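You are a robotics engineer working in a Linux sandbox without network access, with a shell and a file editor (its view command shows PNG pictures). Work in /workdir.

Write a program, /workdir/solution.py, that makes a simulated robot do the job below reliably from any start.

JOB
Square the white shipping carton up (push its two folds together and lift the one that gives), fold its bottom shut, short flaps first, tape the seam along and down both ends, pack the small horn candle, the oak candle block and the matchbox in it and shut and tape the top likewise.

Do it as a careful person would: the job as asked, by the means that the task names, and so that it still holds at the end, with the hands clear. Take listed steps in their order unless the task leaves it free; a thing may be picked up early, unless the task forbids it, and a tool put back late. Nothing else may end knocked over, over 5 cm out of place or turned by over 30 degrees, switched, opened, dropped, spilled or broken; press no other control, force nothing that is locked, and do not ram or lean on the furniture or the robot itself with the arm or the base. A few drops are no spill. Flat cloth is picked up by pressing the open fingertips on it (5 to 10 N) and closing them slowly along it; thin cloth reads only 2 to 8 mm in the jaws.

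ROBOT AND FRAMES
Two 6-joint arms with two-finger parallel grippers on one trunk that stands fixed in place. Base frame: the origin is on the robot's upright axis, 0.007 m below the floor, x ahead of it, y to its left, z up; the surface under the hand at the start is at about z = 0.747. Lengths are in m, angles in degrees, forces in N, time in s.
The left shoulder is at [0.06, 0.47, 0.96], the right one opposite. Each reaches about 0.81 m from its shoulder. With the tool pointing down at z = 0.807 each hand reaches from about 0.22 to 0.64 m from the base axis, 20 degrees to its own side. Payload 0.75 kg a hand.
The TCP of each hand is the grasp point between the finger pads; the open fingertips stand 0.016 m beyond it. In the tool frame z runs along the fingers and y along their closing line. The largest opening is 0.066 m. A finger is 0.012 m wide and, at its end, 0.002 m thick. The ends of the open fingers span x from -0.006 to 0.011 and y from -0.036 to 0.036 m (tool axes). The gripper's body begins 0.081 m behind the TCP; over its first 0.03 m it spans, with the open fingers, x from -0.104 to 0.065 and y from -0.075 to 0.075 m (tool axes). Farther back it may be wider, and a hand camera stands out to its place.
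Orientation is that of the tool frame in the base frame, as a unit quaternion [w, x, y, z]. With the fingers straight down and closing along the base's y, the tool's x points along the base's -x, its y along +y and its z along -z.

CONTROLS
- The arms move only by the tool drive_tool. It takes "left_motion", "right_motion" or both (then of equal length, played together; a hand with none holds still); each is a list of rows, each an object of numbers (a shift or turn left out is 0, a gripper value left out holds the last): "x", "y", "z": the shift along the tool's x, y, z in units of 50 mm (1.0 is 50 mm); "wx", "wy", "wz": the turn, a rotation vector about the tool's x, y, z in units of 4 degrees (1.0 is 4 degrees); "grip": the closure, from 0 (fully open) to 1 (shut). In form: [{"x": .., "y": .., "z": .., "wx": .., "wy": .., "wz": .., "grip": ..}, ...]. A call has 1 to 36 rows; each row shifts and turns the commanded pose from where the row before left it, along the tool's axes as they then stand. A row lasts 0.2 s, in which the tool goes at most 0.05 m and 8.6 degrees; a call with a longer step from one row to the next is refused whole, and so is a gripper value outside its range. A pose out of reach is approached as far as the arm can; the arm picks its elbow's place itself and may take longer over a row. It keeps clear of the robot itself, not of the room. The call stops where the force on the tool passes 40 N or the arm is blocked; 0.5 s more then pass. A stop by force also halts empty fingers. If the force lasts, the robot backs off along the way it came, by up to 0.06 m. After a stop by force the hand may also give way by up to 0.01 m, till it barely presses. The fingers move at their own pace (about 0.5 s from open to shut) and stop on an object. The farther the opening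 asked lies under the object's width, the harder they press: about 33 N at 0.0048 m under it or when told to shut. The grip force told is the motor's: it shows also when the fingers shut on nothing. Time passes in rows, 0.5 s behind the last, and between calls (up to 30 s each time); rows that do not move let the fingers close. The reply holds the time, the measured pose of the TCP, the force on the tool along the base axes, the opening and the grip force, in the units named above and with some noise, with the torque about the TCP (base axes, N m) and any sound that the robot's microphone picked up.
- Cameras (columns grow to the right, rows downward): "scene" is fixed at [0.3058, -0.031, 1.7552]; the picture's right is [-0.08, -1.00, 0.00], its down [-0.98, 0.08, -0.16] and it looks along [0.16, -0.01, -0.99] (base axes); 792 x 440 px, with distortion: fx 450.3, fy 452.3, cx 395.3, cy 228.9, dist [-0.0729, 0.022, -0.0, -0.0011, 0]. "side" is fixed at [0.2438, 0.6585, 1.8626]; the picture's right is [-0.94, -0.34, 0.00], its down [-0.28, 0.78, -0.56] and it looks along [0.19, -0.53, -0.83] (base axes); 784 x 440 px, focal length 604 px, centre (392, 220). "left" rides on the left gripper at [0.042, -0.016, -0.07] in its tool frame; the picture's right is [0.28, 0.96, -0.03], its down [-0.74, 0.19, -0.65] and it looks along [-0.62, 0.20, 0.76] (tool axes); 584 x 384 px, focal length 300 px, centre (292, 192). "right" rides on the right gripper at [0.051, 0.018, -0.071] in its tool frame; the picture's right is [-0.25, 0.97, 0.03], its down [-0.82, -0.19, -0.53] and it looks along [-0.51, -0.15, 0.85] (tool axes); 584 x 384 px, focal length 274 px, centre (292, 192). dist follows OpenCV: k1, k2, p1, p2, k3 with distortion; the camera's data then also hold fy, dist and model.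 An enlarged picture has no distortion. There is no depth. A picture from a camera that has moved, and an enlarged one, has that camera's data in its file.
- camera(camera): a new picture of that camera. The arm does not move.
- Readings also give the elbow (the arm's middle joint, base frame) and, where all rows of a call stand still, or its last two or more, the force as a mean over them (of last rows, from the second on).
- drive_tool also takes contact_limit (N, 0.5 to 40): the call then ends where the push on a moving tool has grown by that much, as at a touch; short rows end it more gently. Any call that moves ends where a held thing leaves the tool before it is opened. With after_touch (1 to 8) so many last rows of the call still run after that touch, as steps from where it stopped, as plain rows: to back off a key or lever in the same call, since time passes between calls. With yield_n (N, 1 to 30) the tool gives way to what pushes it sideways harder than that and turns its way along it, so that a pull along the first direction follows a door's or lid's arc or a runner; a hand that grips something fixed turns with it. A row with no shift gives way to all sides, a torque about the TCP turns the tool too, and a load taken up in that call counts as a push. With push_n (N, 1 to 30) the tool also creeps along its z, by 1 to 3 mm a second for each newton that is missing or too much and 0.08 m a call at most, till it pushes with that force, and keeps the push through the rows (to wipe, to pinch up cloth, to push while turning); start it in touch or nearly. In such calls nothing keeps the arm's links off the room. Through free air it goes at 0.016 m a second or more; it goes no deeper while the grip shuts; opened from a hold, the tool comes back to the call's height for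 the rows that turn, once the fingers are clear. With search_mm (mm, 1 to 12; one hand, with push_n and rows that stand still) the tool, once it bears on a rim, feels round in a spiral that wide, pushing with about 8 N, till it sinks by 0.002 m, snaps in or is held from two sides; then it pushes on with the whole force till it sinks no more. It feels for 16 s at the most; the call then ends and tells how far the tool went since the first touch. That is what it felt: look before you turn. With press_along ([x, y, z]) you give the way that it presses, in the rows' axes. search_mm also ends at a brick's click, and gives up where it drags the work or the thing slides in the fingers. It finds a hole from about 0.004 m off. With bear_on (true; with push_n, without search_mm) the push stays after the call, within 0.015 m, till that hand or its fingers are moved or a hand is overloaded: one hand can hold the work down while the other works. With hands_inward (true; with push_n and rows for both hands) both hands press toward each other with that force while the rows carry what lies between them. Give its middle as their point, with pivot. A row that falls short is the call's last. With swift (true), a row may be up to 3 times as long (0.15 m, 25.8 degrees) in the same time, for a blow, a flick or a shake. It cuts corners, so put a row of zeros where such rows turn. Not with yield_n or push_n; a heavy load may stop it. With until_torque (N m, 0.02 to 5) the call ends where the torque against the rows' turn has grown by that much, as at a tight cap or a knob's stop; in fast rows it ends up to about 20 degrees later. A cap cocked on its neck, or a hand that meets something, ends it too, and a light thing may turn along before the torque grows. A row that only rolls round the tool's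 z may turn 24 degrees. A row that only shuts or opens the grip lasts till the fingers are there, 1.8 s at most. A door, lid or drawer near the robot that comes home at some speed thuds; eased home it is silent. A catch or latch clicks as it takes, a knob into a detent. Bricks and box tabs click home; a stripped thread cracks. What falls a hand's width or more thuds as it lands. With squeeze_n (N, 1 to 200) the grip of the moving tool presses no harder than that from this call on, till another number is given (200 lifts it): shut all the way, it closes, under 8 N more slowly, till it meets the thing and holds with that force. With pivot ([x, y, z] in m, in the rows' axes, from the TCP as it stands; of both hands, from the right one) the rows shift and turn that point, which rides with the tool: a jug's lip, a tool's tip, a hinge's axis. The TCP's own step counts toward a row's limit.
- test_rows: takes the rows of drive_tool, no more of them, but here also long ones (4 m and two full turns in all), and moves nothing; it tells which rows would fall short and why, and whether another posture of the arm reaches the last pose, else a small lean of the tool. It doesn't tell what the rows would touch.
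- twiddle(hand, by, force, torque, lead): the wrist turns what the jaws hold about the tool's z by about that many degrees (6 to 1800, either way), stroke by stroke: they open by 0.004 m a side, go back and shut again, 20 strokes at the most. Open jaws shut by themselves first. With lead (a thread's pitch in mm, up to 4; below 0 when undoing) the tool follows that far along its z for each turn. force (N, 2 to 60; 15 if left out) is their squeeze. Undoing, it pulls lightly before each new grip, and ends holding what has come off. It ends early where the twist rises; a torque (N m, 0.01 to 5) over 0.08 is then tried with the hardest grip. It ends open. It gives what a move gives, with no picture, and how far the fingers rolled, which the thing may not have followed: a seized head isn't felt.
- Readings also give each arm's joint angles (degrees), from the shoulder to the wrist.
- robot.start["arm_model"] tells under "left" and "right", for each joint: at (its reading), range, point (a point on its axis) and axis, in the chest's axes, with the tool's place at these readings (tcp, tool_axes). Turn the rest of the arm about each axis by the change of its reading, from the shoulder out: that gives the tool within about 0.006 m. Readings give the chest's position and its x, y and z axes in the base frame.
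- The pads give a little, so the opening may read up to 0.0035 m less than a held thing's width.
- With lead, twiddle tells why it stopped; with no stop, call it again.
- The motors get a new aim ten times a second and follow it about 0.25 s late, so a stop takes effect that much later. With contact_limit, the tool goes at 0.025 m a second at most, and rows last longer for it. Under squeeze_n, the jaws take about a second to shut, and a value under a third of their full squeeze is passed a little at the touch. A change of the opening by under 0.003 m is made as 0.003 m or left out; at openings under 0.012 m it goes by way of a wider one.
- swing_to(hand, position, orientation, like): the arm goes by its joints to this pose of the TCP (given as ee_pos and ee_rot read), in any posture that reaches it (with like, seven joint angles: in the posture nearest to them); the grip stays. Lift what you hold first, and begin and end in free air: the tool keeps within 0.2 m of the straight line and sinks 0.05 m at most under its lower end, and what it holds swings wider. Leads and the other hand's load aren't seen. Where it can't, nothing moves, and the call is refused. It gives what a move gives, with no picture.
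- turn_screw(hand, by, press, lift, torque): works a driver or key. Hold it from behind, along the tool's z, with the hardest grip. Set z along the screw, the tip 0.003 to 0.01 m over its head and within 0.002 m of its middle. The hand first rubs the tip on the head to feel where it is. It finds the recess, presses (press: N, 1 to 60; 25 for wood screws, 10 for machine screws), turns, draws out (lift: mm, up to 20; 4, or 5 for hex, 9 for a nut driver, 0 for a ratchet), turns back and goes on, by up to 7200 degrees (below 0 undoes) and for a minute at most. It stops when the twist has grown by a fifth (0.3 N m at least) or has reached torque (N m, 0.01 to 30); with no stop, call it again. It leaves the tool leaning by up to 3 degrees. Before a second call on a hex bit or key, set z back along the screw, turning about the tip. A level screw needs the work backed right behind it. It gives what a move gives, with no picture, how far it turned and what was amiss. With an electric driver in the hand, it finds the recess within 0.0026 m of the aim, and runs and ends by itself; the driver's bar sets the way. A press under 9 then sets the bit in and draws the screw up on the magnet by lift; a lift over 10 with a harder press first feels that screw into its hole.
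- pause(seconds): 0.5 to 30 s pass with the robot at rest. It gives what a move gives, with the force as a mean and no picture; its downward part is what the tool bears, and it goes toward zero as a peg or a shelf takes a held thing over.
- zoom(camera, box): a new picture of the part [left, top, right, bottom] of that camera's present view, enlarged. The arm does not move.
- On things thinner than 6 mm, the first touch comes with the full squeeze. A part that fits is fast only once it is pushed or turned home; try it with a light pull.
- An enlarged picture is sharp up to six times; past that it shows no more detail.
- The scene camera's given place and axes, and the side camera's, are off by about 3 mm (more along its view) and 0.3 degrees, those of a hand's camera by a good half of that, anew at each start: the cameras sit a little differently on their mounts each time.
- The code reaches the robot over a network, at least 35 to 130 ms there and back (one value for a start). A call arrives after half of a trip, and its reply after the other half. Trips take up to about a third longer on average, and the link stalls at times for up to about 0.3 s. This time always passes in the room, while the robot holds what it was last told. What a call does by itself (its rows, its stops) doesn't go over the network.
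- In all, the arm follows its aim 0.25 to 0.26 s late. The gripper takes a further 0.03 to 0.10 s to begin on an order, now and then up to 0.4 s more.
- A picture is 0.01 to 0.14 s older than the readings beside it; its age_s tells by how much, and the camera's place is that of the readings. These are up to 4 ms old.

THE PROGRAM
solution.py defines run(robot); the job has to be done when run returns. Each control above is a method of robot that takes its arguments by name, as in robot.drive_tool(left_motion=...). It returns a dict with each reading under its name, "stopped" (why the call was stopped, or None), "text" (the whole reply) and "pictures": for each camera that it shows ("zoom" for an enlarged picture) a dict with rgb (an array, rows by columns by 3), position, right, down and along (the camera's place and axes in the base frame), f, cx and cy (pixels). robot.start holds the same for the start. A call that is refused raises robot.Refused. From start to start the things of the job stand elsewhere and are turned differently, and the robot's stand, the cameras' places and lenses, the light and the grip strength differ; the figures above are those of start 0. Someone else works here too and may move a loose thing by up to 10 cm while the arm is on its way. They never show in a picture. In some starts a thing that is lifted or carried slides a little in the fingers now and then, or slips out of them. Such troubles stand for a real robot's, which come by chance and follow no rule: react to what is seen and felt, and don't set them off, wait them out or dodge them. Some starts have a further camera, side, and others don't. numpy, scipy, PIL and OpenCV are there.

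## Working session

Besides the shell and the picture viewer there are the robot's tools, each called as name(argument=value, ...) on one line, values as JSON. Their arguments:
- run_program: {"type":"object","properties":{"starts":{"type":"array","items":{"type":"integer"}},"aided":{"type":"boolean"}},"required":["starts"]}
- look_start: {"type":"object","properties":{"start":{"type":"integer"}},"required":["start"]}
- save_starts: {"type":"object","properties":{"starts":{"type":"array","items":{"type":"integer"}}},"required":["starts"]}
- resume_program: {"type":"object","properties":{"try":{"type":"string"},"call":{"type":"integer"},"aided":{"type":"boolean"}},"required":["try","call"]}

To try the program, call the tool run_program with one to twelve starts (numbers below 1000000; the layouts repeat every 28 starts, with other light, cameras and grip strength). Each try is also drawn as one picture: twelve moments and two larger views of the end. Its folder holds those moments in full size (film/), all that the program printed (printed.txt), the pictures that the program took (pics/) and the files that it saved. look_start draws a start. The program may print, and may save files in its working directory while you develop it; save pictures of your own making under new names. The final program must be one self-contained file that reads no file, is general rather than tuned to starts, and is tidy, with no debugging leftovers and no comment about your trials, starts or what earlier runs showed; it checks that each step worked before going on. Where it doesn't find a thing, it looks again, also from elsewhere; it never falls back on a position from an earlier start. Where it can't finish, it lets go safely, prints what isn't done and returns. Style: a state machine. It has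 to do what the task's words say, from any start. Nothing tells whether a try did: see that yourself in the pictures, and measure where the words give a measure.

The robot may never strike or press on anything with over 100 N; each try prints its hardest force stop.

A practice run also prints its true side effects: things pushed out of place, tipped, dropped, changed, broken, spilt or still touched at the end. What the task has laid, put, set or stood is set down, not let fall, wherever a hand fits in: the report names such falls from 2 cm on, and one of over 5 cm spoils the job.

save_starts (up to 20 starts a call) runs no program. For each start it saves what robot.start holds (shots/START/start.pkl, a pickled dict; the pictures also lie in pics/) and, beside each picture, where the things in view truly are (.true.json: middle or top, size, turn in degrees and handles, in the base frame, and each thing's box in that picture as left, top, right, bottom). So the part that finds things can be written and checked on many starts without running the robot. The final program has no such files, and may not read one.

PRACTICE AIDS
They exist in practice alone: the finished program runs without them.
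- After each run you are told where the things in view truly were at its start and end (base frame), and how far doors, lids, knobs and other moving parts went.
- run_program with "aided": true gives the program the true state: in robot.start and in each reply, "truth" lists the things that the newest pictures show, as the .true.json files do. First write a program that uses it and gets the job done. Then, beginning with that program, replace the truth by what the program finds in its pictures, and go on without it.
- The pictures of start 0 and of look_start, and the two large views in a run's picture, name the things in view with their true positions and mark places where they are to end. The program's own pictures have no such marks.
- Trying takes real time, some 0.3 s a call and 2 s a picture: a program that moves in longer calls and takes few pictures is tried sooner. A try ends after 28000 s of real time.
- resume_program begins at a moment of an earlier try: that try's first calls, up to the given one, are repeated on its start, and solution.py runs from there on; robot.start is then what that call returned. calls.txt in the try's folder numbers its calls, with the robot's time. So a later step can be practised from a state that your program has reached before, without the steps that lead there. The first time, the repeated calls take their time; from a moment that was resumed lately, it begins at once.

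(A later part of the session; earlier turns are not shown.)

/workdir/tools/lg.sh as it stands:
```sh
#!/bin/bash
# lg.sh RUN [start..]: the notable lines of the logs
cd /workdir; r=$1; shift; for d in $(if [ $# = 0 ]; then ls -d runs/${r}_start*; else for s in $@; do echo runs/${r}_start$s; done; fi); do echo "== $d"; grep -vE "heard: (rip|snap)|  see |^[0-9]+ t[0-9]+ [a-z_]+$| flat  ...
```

run_program(starts=[178,179,180,181,183,195], aided=true)

```text
start 178: the program ran to its end; ended at 950 s after 574 calls; force stops 0; side effects: none; picture: runs/062_start178/film.png
truly, at the start (base frame, m): white shipping carton middle [0.529, -0.157, 0.744], turned -86.0 degrees; small horn candle middle [0.352, 0.102, 0.756], turned 83.0 degrees; white shipping carton inside top [0.485, -0.161, 0.82], turned -86.0 degrees; oak candle block middle [0.482, 0.048, 0.759], turned -77.0 degrees; matchbox middle [0.575, 0.112, 0.753], turned 56.0 degrees; folded blue t-shirt middle [0.382, 0.287, 0.773], turned -83.0 degrees; folded blue t-shirt middle [0.391, 0.292, 0.752], turned -86.0 degrees; white shipping carton left bottom flap middle [0.442, -0.129, 0.75], turned to 0.0 degrees (shut 90.0, open 0.0); white shipping carton front bottom flap middle [0.441, -0.164, 0.744], turned to 0.0 degrees (shut 90.0, open 0.0); white shipping carton back bottom flap middle [0.452, -0.313, 0.753], turned to 0.0 degrees (shut 90.0, open 0.0); white shipping carton left wall middle [0.527, -0.122, 0.75], turned to 2.0 degrees (shut 90.0, open 0.0); white shipping carton right bottom flap middle [0.459, -0.348, 0.746], turned to -0.0 degrees (shut 90.0, open 0.0); white shipping carton back wall middle [0.541, -0.306, 0.753], turned to 178.0 degrees (shut 90.0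, open 0.0); white shipping carton left top flap middle [0.611, -0.115, 0.75], turned to 0.0 degrees (shut 90.0, open 0.0); white shipping carton front top flap middle [0.618, -0.15, 0.744], turned to 0.0 degrees (shut 90.0, open 0.0)
truly, at the end (base frame, m): white shipping carton middle [0.259, -0.01, 0.868], turned -69.0 degrees; small horn candle middle [0.449, 0.58, 0.756], turned 91.0 degrees; white shipping carton inside top [0.331, 0.018, 0.913], turned -69.0 degrees; oak candle block middle [0.49, 0.687, 0.759], turned -89.0 degrees; matchbox middle [0.601, 0.621, 0.753], turned 15.0 degrees; folded blue t-shirt middle [0.382, 0.287, 0.773], turned -83.0 degrees; folded blue t-shirt middle [0.391, 0.292, 0.752], turned -86.0 degrees; red tape gun middle [0.546, -0.487, 0.771], turned 16.0 degrees; white shipping carton left wall middle [0.292, 0.121, 0.868], turned to 89.2 degrees (shut 90.0, open 0.0); white shipping carton left bottom flap middle [0.305, 0.085, 0.915], turned to 90.1 degrees (shut 90.0, open 0.0); white shipping carton right wall middle [0.372, -0.088, 0.868], turned to 89.2 degrees (shut 90.0, open 0.0); white shipping carton right bottom flap middle [0.358, -0.052, 0.915], turned to 90.3 degrees (shut 90.0, open 0.0); blue t-shirt middle [0.658, 0.304, 0.774], its own corners (two of the hem, then the upper outer ends) [[0.737, 0.317, 0.743], [0.666, 0.301, 0.743], [0.6, 0.398, 0.743], [0.72, 0.233, 0.743]], the middle of its top edge [0.573, 0.319, 0.747], 20% lying open; white shipping carton back bottom flap middle [0.375, 0.033, 0.942], turned to 53.3 degrees (shut 90.0, open 0.0); white shipping carton left top flap middle [0.291, 0.122, 0.783], turned to -0.7 degrees (shut 90.0, open 0.0); white shipping carton back wall middle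 [0.404, 0.043, 0.868], turned to 90.8 degrees (shut 90.0, open 0.0)
truly, parts that move: white shipping carton left bottom flap turns from 90 (shut) to 0 (open) degrees: 0 at the start, -1.3 to 148.5 on the way, 90.1 at the end; white shipping carton front bottom flap turns from 90 (shut) to 0 (open) degrees: 0 at the start, 0 to 90.3 on the way, 53.2 at the end; white shipping carton back bottom flap turns from 90 (shut) to 0 (open) degrees: 0 at the start, -7.9 to 90.4 on the way, 53.3 at the end; white shipping carton left wall turns from 90 (shut) to 0 (open) degrees: 2 at the start, 2 to 135 on the way, 89.2 at the end; white shipping carton right bottom flap turns from 90 (shut) to 0 (open) degrees: -0 at the start, -0.5 to 148.8 on the way, 90.3 at the end; white shipping carton back wall turns from 90 (shut) to 0 (open) degrees: 178 at the start, 45 to 178 on the way, 90.8 at the end; white shipping carton left top flap turns from 90 (shut) to 0 (open) degrees: 0 at the start, -0.7 to 0 on the way, -0.7 at the end; white shipping carton front top flap turns from 90 (shut) to 0 (open) degrees: 0 at the start, -1.3 to 2.5 on the way, 0.5 at the end
Not done: shutting and taping the bottom, packing the horn candle, packing the candle block, packing the matchbox, shutting and taping the top

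start 179: the program ran to its end; ended at 1687 s after 1043 calls; force stops 0; side effects: none; picture: runs/062_start179/film.png
truly, at the start (base frame, m): white shipping carton middle [0.387, -0.065, 0.74], turned -86.0 degrees; small horn candle middle [0.344, 0.174, 0.752], turned 117.0 degrees; white shipping carton inside top [0.343, -0.068, 0.816], turned -86.0 degrees; oak candle block middle [0.553, -0.077, 0.755], turned -87.0 degrees; matchbox middle [0.551, 0.133, 0.749], turned -3.0 degrees; white shipping carton back wall middle [0.397, -0.215, 0.749], turned to 178.0 degrees (shut 90.0, open 0.0); white shipping carton back bottom flap middle [0.308, -0.22, 0.749], turned to 0.0 degrees (shut 90.0, open 0.0); white shipping carton back top flap middle [0.485, -0.209, 0.749], turned to 0.0 degrees (shut 90.0, open 0.0); white shipping carton left bottom flap middle [0.3, -0.035, 0.746], turned to 0.0 degrees (shut 90.0, open 0.0); white shipping carton left wall middle [0.385, -0.03, 0.746], turned to 2.0 degrees (shut 90.0, open 0.0); white shipping carton front bottom flap middle [0.299, -0.071, 0.74], turned to 0.0 degrees (shut 90.0, open 0.0); folded blue t-shirt middle [0.396, 0.364, 0.769], turned -88.0 degrees; white shipping carton front top flap middle [0.476, -0.06, 0.74], turned to 0.0 degrees (shut 90.0, open 0.0); white shipping carton left top flap middle [0.47, -0.025, 0.746], turned to 0.0 degrees (shut 90.0, open 0.0); folded blue t-shirt middle [0.406, 0.368, 0.748], turned -90.0 degrees; red tape gun middle [0.524, -0.424, 0.767], turned 7.0 degrees
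truly, at the end (base frame, m): white shipping carton middle [0.465, -0.044, 0.79], turned -39.0 degrees; small horn candle middle [0.388, -0.106, 0.757], turned 44.0 degrees; white shipping carton inside top [0.417, -0.104, 0.746], turned -39.0 degrees; oak candle block middle [0.433, -0.069, 0.761], turned -128.0 degrees; matchbox middle [0.491, -0.115, 0.756], turned -39.0 degrees; folded blue t-shirt middle [0.396, 0.364, 0.769], turned -88.0 degrees; folded blue t-shirt middle [0.406, 0.368, 0.748], turned -90.0 degrees; red tape gun middle [0.528, -0.414, 0.767], turned 18.0 degrees; white shipping carton right top flap middle [0.476, -0.153, 0.837], turned to 90.3 degrees (shut 90.0, open 0.0); white shipping carton back top flap middle [0.398, -0.138, 0.841], turned to 90.3 degrees (shut 90.0, open 0.0); white shipping carton back wall middle [0.374, -0.168, 0.79], turned to 92.6 degrees (shut 90.0, open 0.0); white shipping carton right wall middle [0.507, -0.176, 0.79], turned to 87.4 degrees (shut 90.0, open 0.0); white shipping carton front top flap middle [0.441, -0.074, 0.841], turned to 90.3 degrees (shut 90.0, open 0.0); blue t-shirt middle [0.673, 0.359, 0.77], its own corners (two of the hem, then the upper outer ends) [[0.752, 0.365, 0.739], [0.68, 0.355, 0.739], [0.623, 0.456, 0.739], [0.73, 0.283, 0.739]], the middle of its top edge [0.589, 0.38, 0.743], 20% lying open; white shipping carton back bottom flap middle [0.398, -0.138, 0.74], turned to 90.0 degrees (shut 90.0, open 0.0); white shipping carton left top flap middle [0.363, -0.059, 0.837], turned to 90.4 degrees (shut 90.0, open 0.0)
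truly, parts that move: white shipping carton back wall turns from 90 (shut) to 0 (open) degrees: 178 at the start, 45 to 178 on the way, 92.6 at the end; white shipping carton back bottom flap turns from 90 (shut) to 0 (open) degrees: 0 at the start, -7.2 to 90.3 on the way, 90 at the end; white shipping carton back top flap turns from 90 (shut) to 0 (open) degrees: 0 at the start, -39.9 to 90.3 on the way, 90.3 at the end; white shipping carton left bottom flap turns from 90 (shut) to 0 (open) degrees: 0 at the start, -1.2 to 144.6 on the way, 89.7 at the end; white shipping carton left wall turns from 90 (shut) to 0 (open) degrees: 2 at the start, 2 to 135 on the way, 87.4 at the end; white shipping carton front bottom flap turns from 90 (shut) to 0 (open) degrees: 0 at the start, -2.2 to 90.3 on the way, 90 at the end; white shipping carton front top flap turns from 90 (shut) to 0 (open) degrees: 0 at the start, -38.8 to 90.3 on the way, 90.3 at the end; white shipping carton left top flap turns from 90 (shut) to 0 (open) degrees: 0 at the start, -42.5 to 148.8 on the way, 90.4 at the end
Not done: shutting and taping the top

start 180: the program ran to its end; ended at 1642 s after 1028 calls; force stops 0; side effects: none; picture: runs/062_start180/film.png
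truly, at the start (base frame, m): white shipping carton middle [0.34, -0.157, 0.737], turned -99.0 degrees; small horn candle middle [0.397, 0.062, 0.748], turned 84.0 degrees; white shipping carton inside top [0.296, -0.15, 0.813], turned -99.0 degrees; oak candle block middle [0.538, -0.135, 0.752], turned 125.0 degrees; matchbox middle [0.559, 0.068, 0.746], turned -149.0 degrees; white shipping carton back top flap middle [0.404, -0.319, 0.746], turned to 0.0 degrees (shut 90.0, open 0.0); white shipping carton back wall middle [0.316, -0.305, 0.746], turned to 178.0 degrees (shut 90.0, open 0.0); red tape gun middle [0.415, -0.524, 0.764], turned 44.0 degrees; white shipping carton back bottom flap middle [0.228, -0.291, 0.746], turned to 0.0 degrees (shut 90.0, open 0.0); white shipping carton front top flap middle [0.428, -0.171, 0.737], turned to 0.0 degrees (shut 90.0, open 0.0); white shipping carton left top flap middle [0.43, -0.136, 0.743], turned to 0.0 degrees (shut 90.0, open 0.0); white shipping carton left bottom flap middle [0.262, -0.109, 0.743], turned to 0.0 degrees (shut 90.0, open 0.0); white shipping carton left wall middle [0.346, -0.122, 0.743], turned to 2.0 degrees (shut 90.0, open 0.0); white shipping carton front bottom flap middle [0.252, -0.143, 0.737], turned to 0.0 degrees (shut 90.0, open 0.0); folded blue t-shirt middle [0.382, 0.256, 0.766], turned -90.0 degrees; folded blue t-shirt middle [0.392, 0.26, 0.745], turned -93.0 degrees
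truly, at the end (base frame, m): white shipping carton middle [0.452, -0.041, 0.787], turned -41.0 degrees; small horn candle middle [0.372, -0.099, 0.753], turned 45.0 degrees; white shipping carton inside top [0.402, -0.099, 0.743], turned -41.0 degrees; oak candle block middle [0.417, -0.064, 0.757], turned 52.0 degrees; matchbox middle [0.472, -0.111, 0.753], turned 139.0 degrees; red tape gun middle [0.416, -0.512, 0.764], turned 46.0 degrees; folded blue t-shirt middle [0.382, 0.256, 0.766], turned -90.0 degrees; folded blue t-shirt middle [0.392, 0.26, 0.745], turned -93.0 degrees; white shipping carton right top flap middle [0.459, -0.15, 0.834], turned to 90.3 degrees (shut 90.0, open 0.0); white shipping carton back top flap middle [0.381, -0.132, 0.838], turned to 90.2 degrees (shut 90.0, open 0.0); white shipping carton back wall middle [0.356, -0.161, 0.787], turned to 92.5 degrees (shut 90.0, open 0.0); white shipping carton right wall middle [0.489, -0.174, 0.787], turned to 87.5 degrees (shut 90.0, open 0.0); white shipping carton front top flap middle [0.427, -0.07, 0.838], turned to 90.3 degrees (shut 90.0, open 0.0); white shipping carton back bottom flap middle [0.381, -0.132, 0.737], turned to 90.0 degrees (shut 90.0, open 0.0); white shipping carton left top flap middle [0.349, -0.052, 0.834], turned to 90.0 degrees (shut 90.0, open 0.0); blue t-shirt middle [0.659, 0.24, 0.767], its own corners (two of the hem, then the upper outer ends) [[0.738, 0.243, 0.736], [0.666, 0.236, 0.736], [0.612, 0.34, 0.736], [0.712, 0.162, 0.736]], the middle of its top edge [0.576, 0.265, 0.74], 20% lying open
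truly, parts that move: white shipping carton back top flap turns from 90 (shut) to 0 (open) degrees: 0 at the start, -42.2 to 90.4 on the way, 90.2 at the end; white shipping carton back wall turns from 90 (shut) to 0 (open) degrees: 178 at the start, 45 to 178 on the way, 92.5 at the end; white shipping carton back bottom flap turns from 90 (shut) to 0 (open) degrees: 0 at the start, -7.5 to 90.3 on the way, 90 at the end; white shipping carton front top flap turns from 90 (shut) to 0 (open) degrees: 0 at the start, -41.6 to 90.3 on the way, 90.3 at the end; white shipping carton left top flap turns from 90 (shut) to 0 (open) degrees: 0 at the start, -43.8 to 144.4 on the way, 90 at the end; white shipping carton left bottom flap turns from 90 (shut) to 0 (open) degrees: 0 at the start, -0.2 to 148.7 on the way, 89.7 at the end; white shipping carton left wall turns from 90 (shut) to 0 (open) degrees: 2 at the start, 2 to 135 on the way, 87.5 at the end; white shipping carton front bottom flap turns from 90 (shut) to 0 (open) degrees: 0 at the start, -1.2 to 90.3 on the way, 90 at the end
Not done: shutting and taping the top

start 181: the program ran to its end; ended at 1343 s after 834 calls; force stops 0; side effects: none; picture: runs/062_start181/film.png
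truly, at the start (base frame, m): white shipping carton middle [0.422, -0.112, 0.746], turned -73.0 degrees; small horn candle middle [0.382, 0.089, 0.759], turned 85.0 degrees; white shipping carton inside top [0.38, -0.125, 0.823], turned -73.0 degrees; oak candle block middle [0.607, 0.105, 0.762], turned 13.0 degrees; matchbox middle [0.62, -0.125, 0.755], turned 137.0 degrees; white shipping carton left bottom flap middle [0.331, -0.102, 0.752], turned to 0.0 degrees (shut 90.0, open 0.0); white shipping carton front bottom flap middle [0.337, -0.137, 0.746], turned to 0.0 degrees (shut 90.0, open 0.0); white shipping carton back bottom flap middle [0.38, -0.281, 0.755], turned to 0.0 degrees (shut 90.0, open 0.0); white shipping carton left wall middle [0.412, -0.078, 0.752], turned to 2.0 degrees (shut 90.0, open 0.0); white shipping carton back wall middle [0.465, -0.256, 0.755], turned to 178.0 degrees (shut 90.0, open 0.0); folded blue t-shirt middle [0.442, 0.277, 0.775], turned -94.0 degrees; white shipping carton left top flap middle [0.494, -0.054, 0.752], turned to 0.0 degrees (shut 90.0, open 0.0); white shipping carton front top flap middle [0.508, -0.087, 0.746], turned to 0.0 degrees (shut 90.0, open 0.0); folded blue t-shirt middle [0.452, 0.28, 0.754], turned -97.0 degrees; white shipping carton back top flap middle [0.55, -0.23, 0.755], turned to 0.0 degrees (shut 90.0, open 0.0)
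truly, at the end (base frame, m): white shipping carton middle [0.458, -0.023, 0.797], turned -40.0 degrees; small horn candle middle [0.373, -0.082, 0.764], turned 49.0 degrees; white shipping carton inside top [0.408, -0.082, 0.752], turned -40.0 degrees; oak candle block middle [0.422, -0.049, 0.768], turned -38.0 degrees; matchbox middle [0.478, -0.094, 0.763], turned -40.0 degrees; folded blue t-shirt middle [0.442, 0.277, 0.775], turned -94.0 degrees; red tape gun middle [0.477, -0.539, 0.773], turned 56.0 degrees; folded blue t-shirt middle [0.452, 0.28, 0.754], turned -97.0 degrees; white shipping carton right top flap middle [0.466, -0.133, 0.843], turned to 90.2 degrees (shut 90.0, open 0.0); white shipping carton back top flap middle [0.389, -0.116, 0.847], turned to 90.3 degrees (shut 90.0, open 0.0); white shipping carton back wall middle [0.364, -0.145, 0.797], turned to 92.6 degrees (shut 90.0, open 0.0); white shipping carton right wall middle [0.496, -0.156, 0.797], turned to 87.4 degrees (shut 90.0, open 0.0); white shipping carton front top flap middle [0.433, -0.053, 0.847], turned to 90.3 degrees (shut 90.0, open 0.0); white shipping carton back bottom flap middle [0.389, -0.116, 0.746], turned to 90.0 degrees (shut 90.0, open 0.0); white shipping carton left top flap middle [0.356, -0.035, 0.843], turned to 90.0 degrees (shut 90.0, open 0.0); blue t-shirt middle [0.716, 0.241, 0.776], its own corners (two of the hem, then the upper outer ends) [[0.796, 0.239, 0.746], [0.723, 0.237, 0.746], [0.677, 0.344, 0.745], [0.764, 0.16, 0.745]], the middle of its top edge [0.635, 0.272, 0.749], 20% lying open
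truly, parts that move: white shipping carton left bottom flap turns from 90 (shut) to 0 (open) degrees: 0 at the start, -3 to 148.8 on the way, 89.7 at the end; white shipping carton front bottom flap turns from 90 (shut) to 0 (open) degrees: 0 at the start, -2.5 to 90.3 on the way, 90 at the end; white shipping carton back bottom flap turns from 90 (shut) to 0 (open) degrees: 0 at the start, -6.8 to 90.3 on the way, 90 at the end; white shipping carton left wall turns from 90 (shut) to 0 (open) degrees: 2 at the start, 2 to 135 on the way, 87.4 at the end; white shipping carton back wall turns from 90 (shut) to 0 (open) degrees: 178 at the start, 45 to 178 on the way, 92.6 at the end; white shipping carton left top flap turns from 90 (shut) to 0 (open) degrees: 0 at the start, -43 to 145.2 on the way, 90 at the end; white shipping carton front top flap turns from 90 (shut) to 0 (open) degrees: 0 at the start, -40.6 to 90.4 on the way, 90.3 at the end; white shipping carton back top flap turns from 90 (shut) to 0 (open) degrees: 0 at the start, -42.7 to 90.3 on the way, 90.3 at the end
The carton is packed, shut and taped.

start 183: the program ran to its end; ended at 1280 s after 728 calls; force stops 0; side effects: none; picture: runs/062_start183/film.png
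truly, at the start (base frame, m): white shipping carton middle [0.377, -0.145, 0.737], turned -72.0 degrees; small horn candle middle [0.292, 0.064, 0.749], turned 108.0 degrees; white shipping carton inside top [0.335, -0.158, 0.814], turned -72.0 degrees; oak candle block middle [0.48, 0.049, 0.754], turned 35.0 degrees; matchbox middle [0.583, -0.096, 0.747], turned 109.0 degrees; white shipping carton back wall middle [0.423, -0.288, 0.746], turned to 178.0 degrees (shut 90.0, open 0.0); white shipping carton back bottom flap middle [0.338, -0.315, 0.746], turned to 0.0 degrees (shut 90.0, open 0.0); white shipping carton right top flap middle [0.514, -0.296, 0.74], turned to -0.0 degrees (shut 90.0, open 0.0); white shipping carton back top flap middle [0.508, -0.261, 0.746], turned to 0.0 degrees (shut 90.0, open 0.0); folded blue t-shirt middle [0.376, 0.254, 0.767], turned -90.0 degrees; red tape gun middle [0.486, -0.542, 0.765], turned 44.0 degrees; folded blue t-shirt middle [0.386, 0.258, 0.746], turned -92.0 degrees; white shipping carton left wall middle [0.367, -0.111, 0.744], turned to 2.0 degrees (shut 90.0, open 0.0); white shipping carton left top flap middle [0.448, -0.086, 0.744], turned to 0.0 degrees (shut 90.0, open 0.0); white shipping carton left bottom flap middle [0.286, -0.137, 0.744], turned to 0.0 degrees (shut 90.0, open 0.0); white shipping carton front top flap middle [0.462, -0.118, 0.737], turned to 0.0 degrees (shut 90.0, open 0.0)
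truly, at the end (base frame, m): white shipping carton middle [0.452, -0.026, 0.788], turned -40.0 degrees; small horn candle middle [0.373, -0.09, 0.761], turned 55.0 degrees; white shipping carton inside top [0.402, -0.085, 0.743], turned -40.0 degrees; oak candle block middle [0.416, -0.053, 0.76], turned -39.0 degrees; matchbox middle [0.48, -0.098, 0.754], turned -40.0 degrees; folded blue t-shirt middle [0.376, 0.254, 0.767], turned -90.0 degrees; red tape gun middle [0.491, -0.541, 0.765], turned 43.0 degrees; folded blue t-shirt middle [0.386, 0.258, 0.746], turned -92.0 degrees; white shipping carton back top flap middle [0.382, -0.118, 0.838], turned to 90.3 degrees (shut 90.0, open 0.0); white shipping carton back wall middle [0.357, -0.148, 0.788], turned to 92.5 degrees (shut 90.0, open 0.0); white shipping carton right wall middle [0.49, -0.159, 0.788], turned to 87.5 degrees (shut 90.0, open 0.0); blue t-shirt middle [0.653, 0.24, 0.767], its own corners (two of the hem, then the upper outer ends) [[0.732, 0.243, 0.737], [0.66, 0.236, 0.737], [0.606, 0.339, 0.737], [0.706, 0.162, 0.737]], the middle of its top edge [0.57, 0.264, 0.741], 20% lying open; white shipping carton front top flap middle [0.427, -0.055, 0.838], turned to 90.3 degrees (shut 90.0, open 0.0); white shipping carton back bottom flap middle [0.382, -0.118, 0.737], turned to 90.0 degrees (shut 90.0, open 0.0); white shipping carton left top flap middle [0.349, -0.038, 0.834], turned to 90.4 degrees (shut 90.0, open 0.0); white shipping carton front bottom flap middle [0.427, -0.055, 0.737], turned to 90.0 degrees (shut 90.0, open 0.0)
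truly, parts that move: white shipping carton back wall turns from 90 (shut) to 0 (open) degrees: 178 at the start, 45 to 178 on the way, 92.5 at the end; white shipping carton back bottom flap turns from 90 (shut) to 0 (open) degrees: 0 at the start, -7.6 to 90.3 on the way, 90 at the end; white shipping carton right top flap turns from 90 (shut) to 0 (open) degrees: -0 at the start, -43.7 to 148.9 on the way, 90.2 at the end; white shipping carton back top flap turns from 90 (shut) to 0 (open) degrees: 0 at the start, -42.2 to 90.3 on the way, 90.3 at the end; white shipping carton left wall turns from 90 (shut) to 0 (open) degrees: 2 at the start, 2 to 135 on the way, 87.5 at the end; white shipping carton left top flap turns from 90 (shut) to 0 (open) degrees: 0 at the start, -43.3 to 149 on the way, 90.4 at the end; white shipping carton left bottom flap turns from 90 (shut) to 0 (open) degrees: 0 at the start, -0.4 to 148.7 on the way, 89.7 at the end; white shipping carton front top flap turns from 90 (shut) to 0 (open) degrees: 0 at the start, -41.9 to 90.4 on the way, 90.3 at the end
The carton is packed, shut and taped.

start 195: the program ran to its end; ended at 1506 s after 901 calls; force stops 0; side effects: none; picture: runs/062_start195/film.png
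truly, at the start (base frame, m): white shipping carton middle [0.51, -0.207, 0.747], turned -104.0 degrees; small horn candle middle [0.335, -0.006, 0.759], turned 93.0 degrees; white shipping carton inside top [0.467, -0.196, 0.824], turned -104.0 degrees; oak candle block middle [0.512, -0.021, 0.764], turned 62.0 degrees; matchbox middle [0.618, -0.061, 0.756], turned 133.0 degrees; white shipping carton back wall middle [0.475, -0.352, 0.756], turned to 178.0 degrees (shut 90.0, open 0.0); white shipping carton back bottom flap middle [0.388, -0.331, 0.756], turned to 0.0 degrees (shut 90.0, open 0.0); white shipping carton back top flap middle [0.561, -0.373, 0.756], turned to 0.0 degrees (shut 90.0, open 0.0); red tape gun middle [0.366, -0.598, 0.774], turned 32.0 degrees; white shipping carton front bottom flap middle [0.424, -0.186, 0.747], turned to -0.0 degrees (shut 90.0, open 0.0); white shipping carton left wall middle [0.518, -0.173, 0.753], turned to 2.0 degrees (shut 90.0, open 0.0); white shipping carton front top flap middle [0.596, -0.228, 0.747], turned to -0.0 degrees (shut 90.0, open 0.0); white shipping carton left bottom flap middle [0.436, -0.152, 0.753], turned to 0.0 degrees (shut 90.0, open 0.0); white shipping carton left top flap middle [0.601, -0.193, 0.753], turned to 0.0 degrees (shut 90.0, open 0.0); carton leaflet middle [0.782, -0.217, 0.878], turned -99.0 degrees
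truly, at the end (base frame, m): white shipping carton middle [0.456, -0.027, 0.798], turned -41.0 degrees; small horn candle middle [0.371, -0.084, 0.771], turned 81.0 degrees; white shipping carton inside top [0.406, -0.086, 0.753], turned -41.0 degrees; oak candle block middle [0.42, -0.053, 0.77], turned -38.0 degrees; matchbox middle [0.48, -0.099, 0.763], turned 139.0 degrees; red tape gun middle [0.365, -0.601, 0.774], turned 33.0 degrees; white shipping carton right top flap middle [0.463, -0.137, 0.844], turned to 90.4 degrees (shut 90.0, open 0.0); folded blue t-shirt middle [0.408, 0.186, 0.776], turned -96.0 degrees; white shipping carton back top flap middle [0.386, -0.119, 0.848], turned to 90.3 degrees (shut 90.0, open 0.0); folded blue t-shirt middle [0.419, 0.189, 0.755], turned -98.0 degrees; white shipping carton back wall middle [0.361, -0.148, 0.798], turned to 92.6 degrees (shut 90.0, open 0.0); white shipping carton right wall middle [0.493, -0.161, 0.798], turned to 87.4 degrees (shut 90.0, open 0.0); white shipping carton front top flap middle [0.431, -0.056, 0.848], turned to 90.3 degrees (shut 90.0, open 0.0); white shipping carton back bottom flap middle [0.386, -0.119, 0.747], turned to 90.0 degrees (shut 90.0, open 0.0); white shipping carton left top flap middle [0.353, -0.039, 0.844], turned to 90.4 degrees (shut 90.0, open 0.0); white shipping carton front bottom flap middle [0.431, -0.056, 0.747], turned to 90.0 degrees (shut 90.0, open 0.0)
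truly, parts that move: white shipping carton back wall turns from 90 (shut) to 0 (open) degrees: 178 at the start, 45 to 178 on the way, 92.6 at the end; white shipping carton back bottom flap turns from 90 (shut) to 0 (open) degrees: 0 at the start, -7.5 to 90.3 on the way, 90 at the end; white shipping carton back top flap turns from 90 (shut) to 0 (open) degrees: 0 at the start, -42.1 to 90.3 on the way, 90.3 at the end; white shipping carton front bottom flap turns from 90 (shut) to 0 (open) degrees: -0 at the start, -3 to 90.3 on the way, 90 at the end; white shipping carton left wall turns from 90 (shut) to 0 (open) degrees: 2 at the start, 2 to 135 on the way, 87.4 at the end; white shipping carton front top flap turns from 90 (shut) to 0 (open) degrees: -0 at the start, -42.6 to 90.4 on the way, 90.3 at the end; white shipping carton left bottom flap turns from 90 (shut) to 0 (open) degrees: 0 at the start, -3.4 to 148.1 on the way, 89.7 at the end; white shipping carton left top flap turns from 90 (shut) to 0 (open) degrees: 0 at the start, -43.6 to 148.8 on the way, 90.4 at the end
The carton is packed, shut and taped.
```

```bash
cd /workdir; W=130 tools/lg.sh 062 | grep -v "  find\| gun seen\|probe\|close" 
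```

```text
== runs/062_start178
376 t649   POOR tape 0.48 d[0 0 0] r[ -1   0 180] c0 f[37  0 37  0]
379 t656  NOT TAPED
390 t673   unseen Gun
394 t678   refind Gun [ 512 -516  745] 16 [ 0.  -0.1  0.4] y-0.1 k1.000
428 t723 TROUBLE the right hand cannot reach [ 0.41  -0.169  1.164] ['lay', 'move']
433 t735   swing refused
  ! 434 right hand out of reach, approached as far as the arm can: row 4 (row 4: joint 4 at its end (1 is at the shoulder); short 
436 t738 TROUBLE a pose was out of reach ['let_go', 'put_back', 'put', 'reach', 'travel', 'sweep', 'follow', 'play', 'play']
453 t762   POOR recover 0.45 d[1 0 0] r[ 0 -1  0] c-0 f[37  0 37  0]
460 t774   POOR recover 0.5 d[ 1 -1 -1] r[ 0 -1  0] c1 f[37  0 37  0]
494 t817 TROUBLE the right hand cannot reach [ 0.412 -0.179  1.156] ['lay', 'move']
512 t851   POOR recover 0.45 d[ 1  0 -1] r[ 0 -1  0] c-0 f[37  0 37  0]
519 t864   POOR recover 0.49 d[ 1  0 -1] r[ 0 -1  0] c0 f[37  0 37  0]
549 t904 TROUBLE the right hand cannot reach [ 0.409 -0.174  1.156] ['lay', 'move']
567 t939   POOR recover 0.49 d[ 1  0 -1] r[ 0 -1  0] c1 f[37  0 37  0]
573 t950 END
0:take_stock 64:clear 86:clear 106:clear 128:clear 128:align 145:align 145:open_up 169:stand_up 196:square 220:fold_short 239:fold_long 278:tape 386:tape 428:recover 436:recover 460:tape 494:recover 519:tape 549:recover 567:give_up 
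== runs/062_start179
383 t636  TAPED
725 t1203   swing refused
727 t1208 TROUBLE the right arm took another posture ['put_back', 'put', 'reach', 'travel', 'sweep', 'follow']
828 t1375  NOT TAPED
926 t1524  NOT TAPED
1029 t1672  NOT TAPED
1042 t1687 END
0:take_stock 59:clear 79:clear 99:clear 121:clear 140:clear 140:align 157:align 157:open_up 180:stand_up 205:square 229:fold_short 249:fold_long 289:tape 383:turn_over 420:flare 447:flare 494:flare 494:pack 524:pack 555:pack 586:pack 593:fold_short 612:fold_long 655:tape 727:recover 744:tape 835:tape 933:tape 1036:give_up 
== runs/062_start180
380 t619  TAPED
611 t1000   POOR fold_long 0.73 d[-1  0  1] r[0 0 0] c-0 f[   0    0    0 -108]
631 t1045   POOR fold_long 0.69 d[-1  1  1] r[0 0 0] c-0 f[   0    1    1 -109]
727 t1201  NOT TAPED
823 t1331  NOT TAPED
916 t1474  NOT TAPED
1015 t1628  NOT TAPED
1028 t1642 END
0:take_stock 59:clear 79:clear 98:clear 120:clear 138:clear 138:align 156:align 156:open_up 180:stand_up 206:square 229:fold_short 249:fold_long 289:tape 380:turn_over 419:flare 445:flare 494:flare 494:pack 516:pack 540:pack 563:pack 570:fold_short 588:fold_long 631:tape 734:tape 830:tape 923:tape 1022:give_up 
== runs/062_start181
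  ! 324 the right forearm leant on something, up to 11 N
  ! 325 the right forearm leant on something, up to 11 N
STOPPED 328 548.9 stopped in row 3 (right hand): the arm was blocked; the commanded pose is now the measured one
  ! 328 the right forearm leant on something, up to 21 N
330 t551 TROUBLE stopped in row 3 (right hand): the arm was blocked; the commanded pose is now the measured one ['pick', 'approach
STOPPED 335 556.1 stopped in row 5 (right hand): the arm was blocked; the commanded pose is now the measured one
  ! 335 the right forearm leant on something, up to 20 N
  ! 345 the right forearm leant on something, up to 22 N
  ! 346 the right forearm leant on something, up to 15 N
  ! 349 the right forearm leant on something, up to 20 N
431 t699  TAPED
692 t1133   POOR fold_long 0.65 d[1 0 0] r[0 0 0] c0 f[   1    2    0 -100]
STOPPED 693 1140.8 stopped in row 18 (right hand): the arm was blocked; the commanded pose is now the measured one
  ! 693 the right forearm leant on something, up to 21 N
695 t1142 TROUBLE stopped in row 18 (right hand): the arm was blocked; the commanded pose is now the measured one ['pick', 'approa
  ! 699 the right forearm leant on something, up to 4 N
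STOPPED 700 1147.5 stopped in row 4 (right hand): the arm was blocked; the commanded pose is now the measured one
  ! 700 the right forearm leant on something, up to 21 N
709 t1155   POOR recover 0.65 d[1 0 0] r[0 0 0] c0 f[   1    1    0 -100]
STOPPED 710 1162.0 stopped in row 17 (right hand): the arm was blocked; the commanded pose is now the measured one
  ! 710 the right forearm leant on something, up to 14 N
712 t1164 TROUBLE stopped in row 17 (right hand): the arm was blocked; the commanded pose is now the measured one ['pick', 'approa
STOPPED 717 1168.9 stopped in row 5 (right hand): the arm was blocked; the commanded pose is now the measured one
  ! 717 the right forearm leant on something, up to 24 N
726 t1176   POOR recover 0.64 d[1 0 0] r[0 0 0] c0 f[  1   2   0 -99]
  ! 727 the right forearm leant on something, up to 30 N
  ! 728 the right forearm leant on something, up to 23 N
STOPPED 731 1186.3 stopped in row 3 (right hand): the arm was blocked; the commanded pose is now the measured one
  ! 731 the right forearm leant on something, up to 22 N
733 t1188 TROUBLE stopped in row 3 (right hand): the arm was blocked; the commanded pose is now the measured one ['pick', 'approac
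STOPPED 738 1193.2 stopped in row 5 (right hand): the arm was blocked; the commanded pose is now the measured one
  ! 738 the right forearm leant on something, up to 17 N
747 t1201   POOR recover 0.64 d[0 0 0] r[0 0 0] c0 f[  1   1   0 -99]
832 t1336  TAPED
834 t1343 END
0:take_stock 58:clear 80:clear 101:clear 121:clear 151:clear 151:align 172:align 172:open_up 195:stand_up 222:square 246:fold_short 284:fold_long 323:tape 330:recover 344:tape 431:turn_over 468:flare 496:flare 544:flare 544:pack 571:pack 598:pack 622:pack 629:fold_short 649:fold_long 692:tape 695:recover 709:tape 712:recover 726:tape 733:recover 747:tape 832:finish 
== runs/062_start183
385 t667  TAPED
623 t1089   POOR fold_long 0.69 d[ 0  0 -1] r[  0   0 180] c-0 f[   4 -106   -2    2]
645 t1137   POOR fold_long 0.64 d[ 0 -1  0] r[  -1    0 -180] c0 f[   0 -106    1    1]
726 t1272  TAPED
728 t1280 END
0:take_stock 58:clear 82:clear 102:clear 120:clear 142:clear 142:align 160:align 160:open_up 184:stand_up 209:square 232:fold_short 252:fold_long 292:tape 385:turn_over 422:flare 450:flare 496:flare 496:pack 523:pack 549:pack 574:pack 581:fold_short 600:fold_long 645:tape 726:finish 
== runs/062_start195
74 t123   swing refused
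  ! 75 left hand out of reach, approached as far as the arm can: row 1 (row 1: the arm can't take that pose from this posture; sho
77 t126 TROUBLE a pose was out of reach ['park', 'put', 'reach', 'travel', 'sweep', 'follow', 'play', 'play']
148 t235   refind Matchbox [585   1 744] 132 [-1.1  1.2 -1.5] y0.2 k1.006
STOPPED 165 258.1 stopped in row 7 (left hand): the held thing left the tool; the commanded pose is now the measured one
167 t260 TROUBLE stopped in row 7 (left hand): the held thing left the tool; the commanded pose is now the measured one ['park', '
185 t276   refind Matchbox [583   7 744] 142 [ 0.1  1.1 -1.2] y-0.4 k1.009
482 t811  TAPED
496 t833 TROUBLE the flap is not in the jaws ['pinch']
677 t1126   unseen Matchbox
681 t1130   refind Matchbox [555 646 748] 133 [4.  1.7 2.8] y-0.2 k1.003
701 t1154 TROUBLE the work is out of reach ['reach']
898 t1498  TAPED
900 t1506 END
0:take_stock 58:clear 77:recover 92:clear 110:clear 128:clear 148:clear 167:recover 185:clear 208:clear 208:align 226:align 243:align 243:open_up 267:stand_up 293:square 316:fold_short 355:fold_long 393:tape 482:turn_over 496:recover 511:turn_over 548:flare 571:flare 618:flare 618:pack 644:pack 673:pack 701:recover 715:flare 715:pack 738:pack 745:fold_short 764:fold_long 807:tape 898:finish 
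```

```bash
cd /workdir && cat tools/tapes.py tools/tapelog.py && python3 tools/tapes.py 062
```

```text
exec(open('/workdir/tools/env.py').read())
ims=[]
for r in sorted(sum((glob.glob(f'/workdir/runs/{a}*') for a in sys.argv[1:]),[])):
    if not os.path.exists(r+'/tapes.pkl'): continue
    for vs,c in loadall(r+'/tapes.pkl'):
        u=c.lengthwise(X); a=cross(Z,u); P=[]
        for O,e2,r2,n in ((c.lid+u*.114,Z,(-.075,0),u),(c.lid,-u,(-.114,.114),Z),(c.lid-u*.114,-Z,(0,.075),-u)):
            mid=O+e2*np.mean(r2); v=max(vs,key=lambda v:unit(v.place()-mid)@n*(v.shows(np.array([[O+e2*r2[0]*.9,mid,O+e2*r2[1]*.9]])).mean()**2+.01))
            P+=[rect(v,O,-a,e2,(-.05,.05),r2,.001,False),np.zeros((2,100,3),np.uint8)]
        im=np.vstack(P); cv2.putText(im,r.split('start')[1]+'BT'[c.upper],(0,200),0,.4,(255,0,0)); ims.append(im)
mont(ims,min(len(ims),16))
exec(open('/workdir/tools/env.py').read())
for run in sys.argv[1:]:
    L=loadall(f'/workdir/runs/{run}/rec.pkl')
    for views,g0,g,(p,R),t,off,C in loadall(f'/workdir/runs/{run}/guns.pkl'):
        arm=[a for a,_,_ in views[0].postures][1]; u=C.lengthwise(X); F=np.array([u,cross(Z,u),Z]); out=[]; q=arm.read.copy()
        for i0,l in enumerate(L):
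            if 'left_ee_pos' in l[2]:
                arm.take(l[2])
                if np.abs(arm.read-q).max()<.002: break
        for i in range(i0,min(len(L),i0+130)):
            if L[i][0]!='drive_tool': continue
            p0=arm.read.copy(); arm.take(L[i][2])
            if np.abs(p0-arm.read).max()<.001: continue
            r=F@(arm.point(g.at(Gun.roller+Z*29))-C.lid); h=L[i][2]['text'].partition('heard:')[2].split('\n')[0].replace('rip','r').replace('snap','S').replace(', ','').strip()
            e=F@g.carried(*arm.pose()).R[:,0]; tilt=np.degrees(np.arctan2(-e[0],-e[2]))
            touch=abs(r[0])<.133 and r[2]<0 or abs(r[0])<.11 and r[2]<.017
            if h or touch: out.append(f"{i%100}:{r[0]*1e3:.0f},{r[2]*1e3:.0f}"+(f"/{tilt:.0f}°{h}" if h else '')+(f"w{arm.width*1e3:.1f}" if arm.width>.0226 else ''))
            if r[2]>.09 and r[0]<0: break
        print(run,i0,round(arm.squeeze),' '.join(out))
```

View /workdir/v/a.jpg

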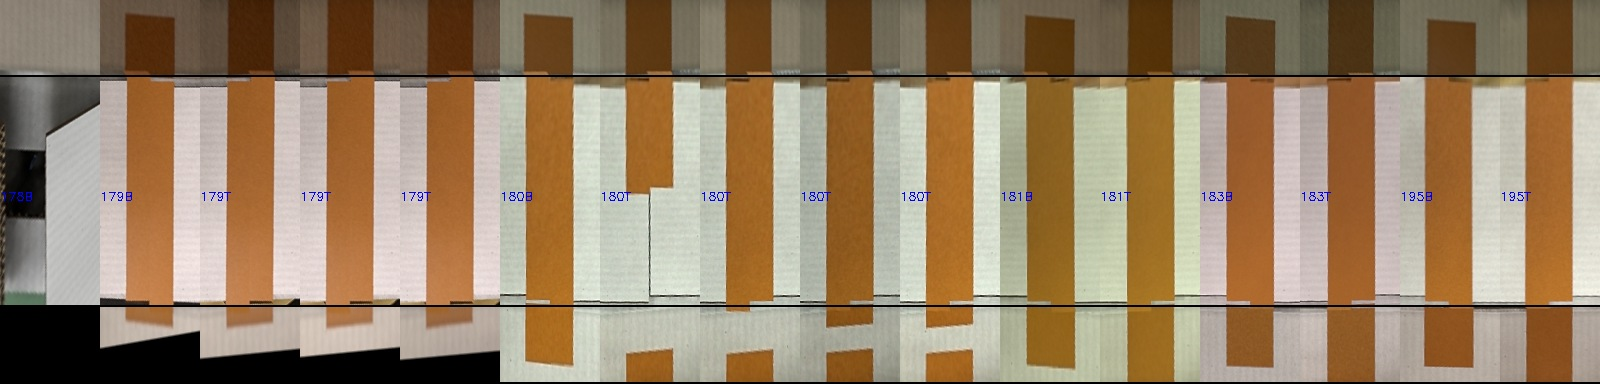

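```bash
cd /workdir && python3 tools/tapelog.py 062_start179 062_start180 062_start183 062_start178 | cut -c9-330 | head -13; grep "gun seen\|probe" runs/062_start178/log.txt | head -12 | cut -c1-150
```

```text
t179 313 22 29:141,-7/48°r 37:35,24/-0°rrr 56:-105,19/-20°rrrr 62:-136,-56/-75°rw23.2 64:-118,110/-46°Sw22.8
t179 672 22 89:143,-8/48°r 95:33,23/-0°Sr 12:-102,20/-20°Srrrrr 18:-136,-57/-63°rw24.2 20:-114,110/-45°Sw24.1
t179 762 22 77:141,-11/48°r 85:36,24/-1°rr 2:-109,25/-25°Srrrr 8:-142,-45/-67°rw23.0 10:-118,111/-45°Sw22.8
t179 854 22 75:143,-9/48°rSrSr 83:39,23/-0°rrr 98:-106,22/-26°rrrr 6:-141,-46/-67°rrw23.2 8:-119,110/-45°Sw23.2
t179 951 22 71:145,-7/47°rSrSr 79:36,22/0°rrrr 98:-108,22/-26°rrS
t180 306 33 23:140,-7/48°rr 31:35,25/-0°rrr 50:-105,20/-20°rrrr 58:-141,-57/-74°rr 60:-121,111/-45°S
t180 649 33 70:139,-8/48°rSr 80:33,24/-0°rS 97:-104,27/-26°rrrS
t180 750 32 69:139,-6/49°r 75:31,22/-0°r 94:-105,24/-20°rrrrr 2:-139,-47/-66°r 4:-121,112/-45°S
t180 848 33 65:138,-8/48°rr 71:36,25/-0°rrr 88:-108,23/-26°rrr 96:-141,-48/-66°r 98:-120,110/-45°S
t180 942 33 60:143,-7/48°rSr 68:29,25/-0°r 83:-107,24/-32°rrrS
t183 310 34 28:139,-6/49°rr 36:36,23/6°rrr 55:-105,21/-20°rrrr 63:-139,-59/-74°rr 65:-119,109/-45°S
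t183 661 33 76:140,-7/48°rr 84:36,25/-0°rrr 1:-105,25/-20°rrrr 5:-139,-48/-66°rr 7:-118,111/-45°S
t178 295 20 19:111,22/9°r 21:59,19/4°rSw27.3 23:41,31/5°rw24.9 42:6,-19 43:-88,13w27.0 45:18,-26 46:-96,15w24.6
299 t513  gun seen [-8  0  1] roller [-10  -8  -7] [[8, 5, -3], [10, 0, -1]]
322 t546   probe w 0.0273 [[6, 16, -1], [18, -13, -4]] d[-1 -2  0] r[0 0 0] c-0 f[0 0 0 0]
324 t549   probe w 0.0249 [[11, 14, 0], [19, -8, -5]] d[-19  21   0] r[ 0  0 -1] c1 f[-37   0  -4   0]
326 t552   probe w 0.0235 [[13, 10, 2], [19, -5, -4]] d[-23  32   0] r[ 0  0 -4] c3 f[-37   0  -5   0]
328 t555   probe w 0.0223 [[15, 7, 3], [19, -2, -3]] d[-28  37   0] r[ 0  0 -5] c-0 f[-39   0   0   0]
341 t572   probe w 0.0223 [[23, 8, 3], [26, 0, 1]] d[-58  80   0] r[  0   0 -24] c-0 f[-53   3   0   1]
344 t584   probe w 0.027 [[14, 24, 14], [30, -9, -8]] d[-58  82   0] r[  0   0 -25] c-0 f[-56   2   0   0]
347 t597   probe w 0.0246 [[26, 20, 19], [38, -3, -5]] d[-69  90   0] r[  0   0 -28] c-0 f[-49   3   0   1]
351 t601   probe w 0.0229 [[41, 11, -12], [47, 1, 9]] d[-69  90   0] r[  0   0 -28] c-0 f[-24   3   0   1]
353 t602   probe w 0.0229 [[41, 12, -11], [47, 0, 9]] d[-69  90   0] r[  0   0 -28] c-0 f[-24   3   0   1]
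355 t606   probe w 0.0275 [[35, 26, -9], [47, 2, 9]] d[-70  90   0] r[  0   0 -28] c-0 f[-5  3  0  1]
357 t611   probe w 0.0275 [[38, 26, -7], [49, 3, 11]] d[-70  89   0] r[  0   0 -28] c-0 f[-6  3  0  1]
```

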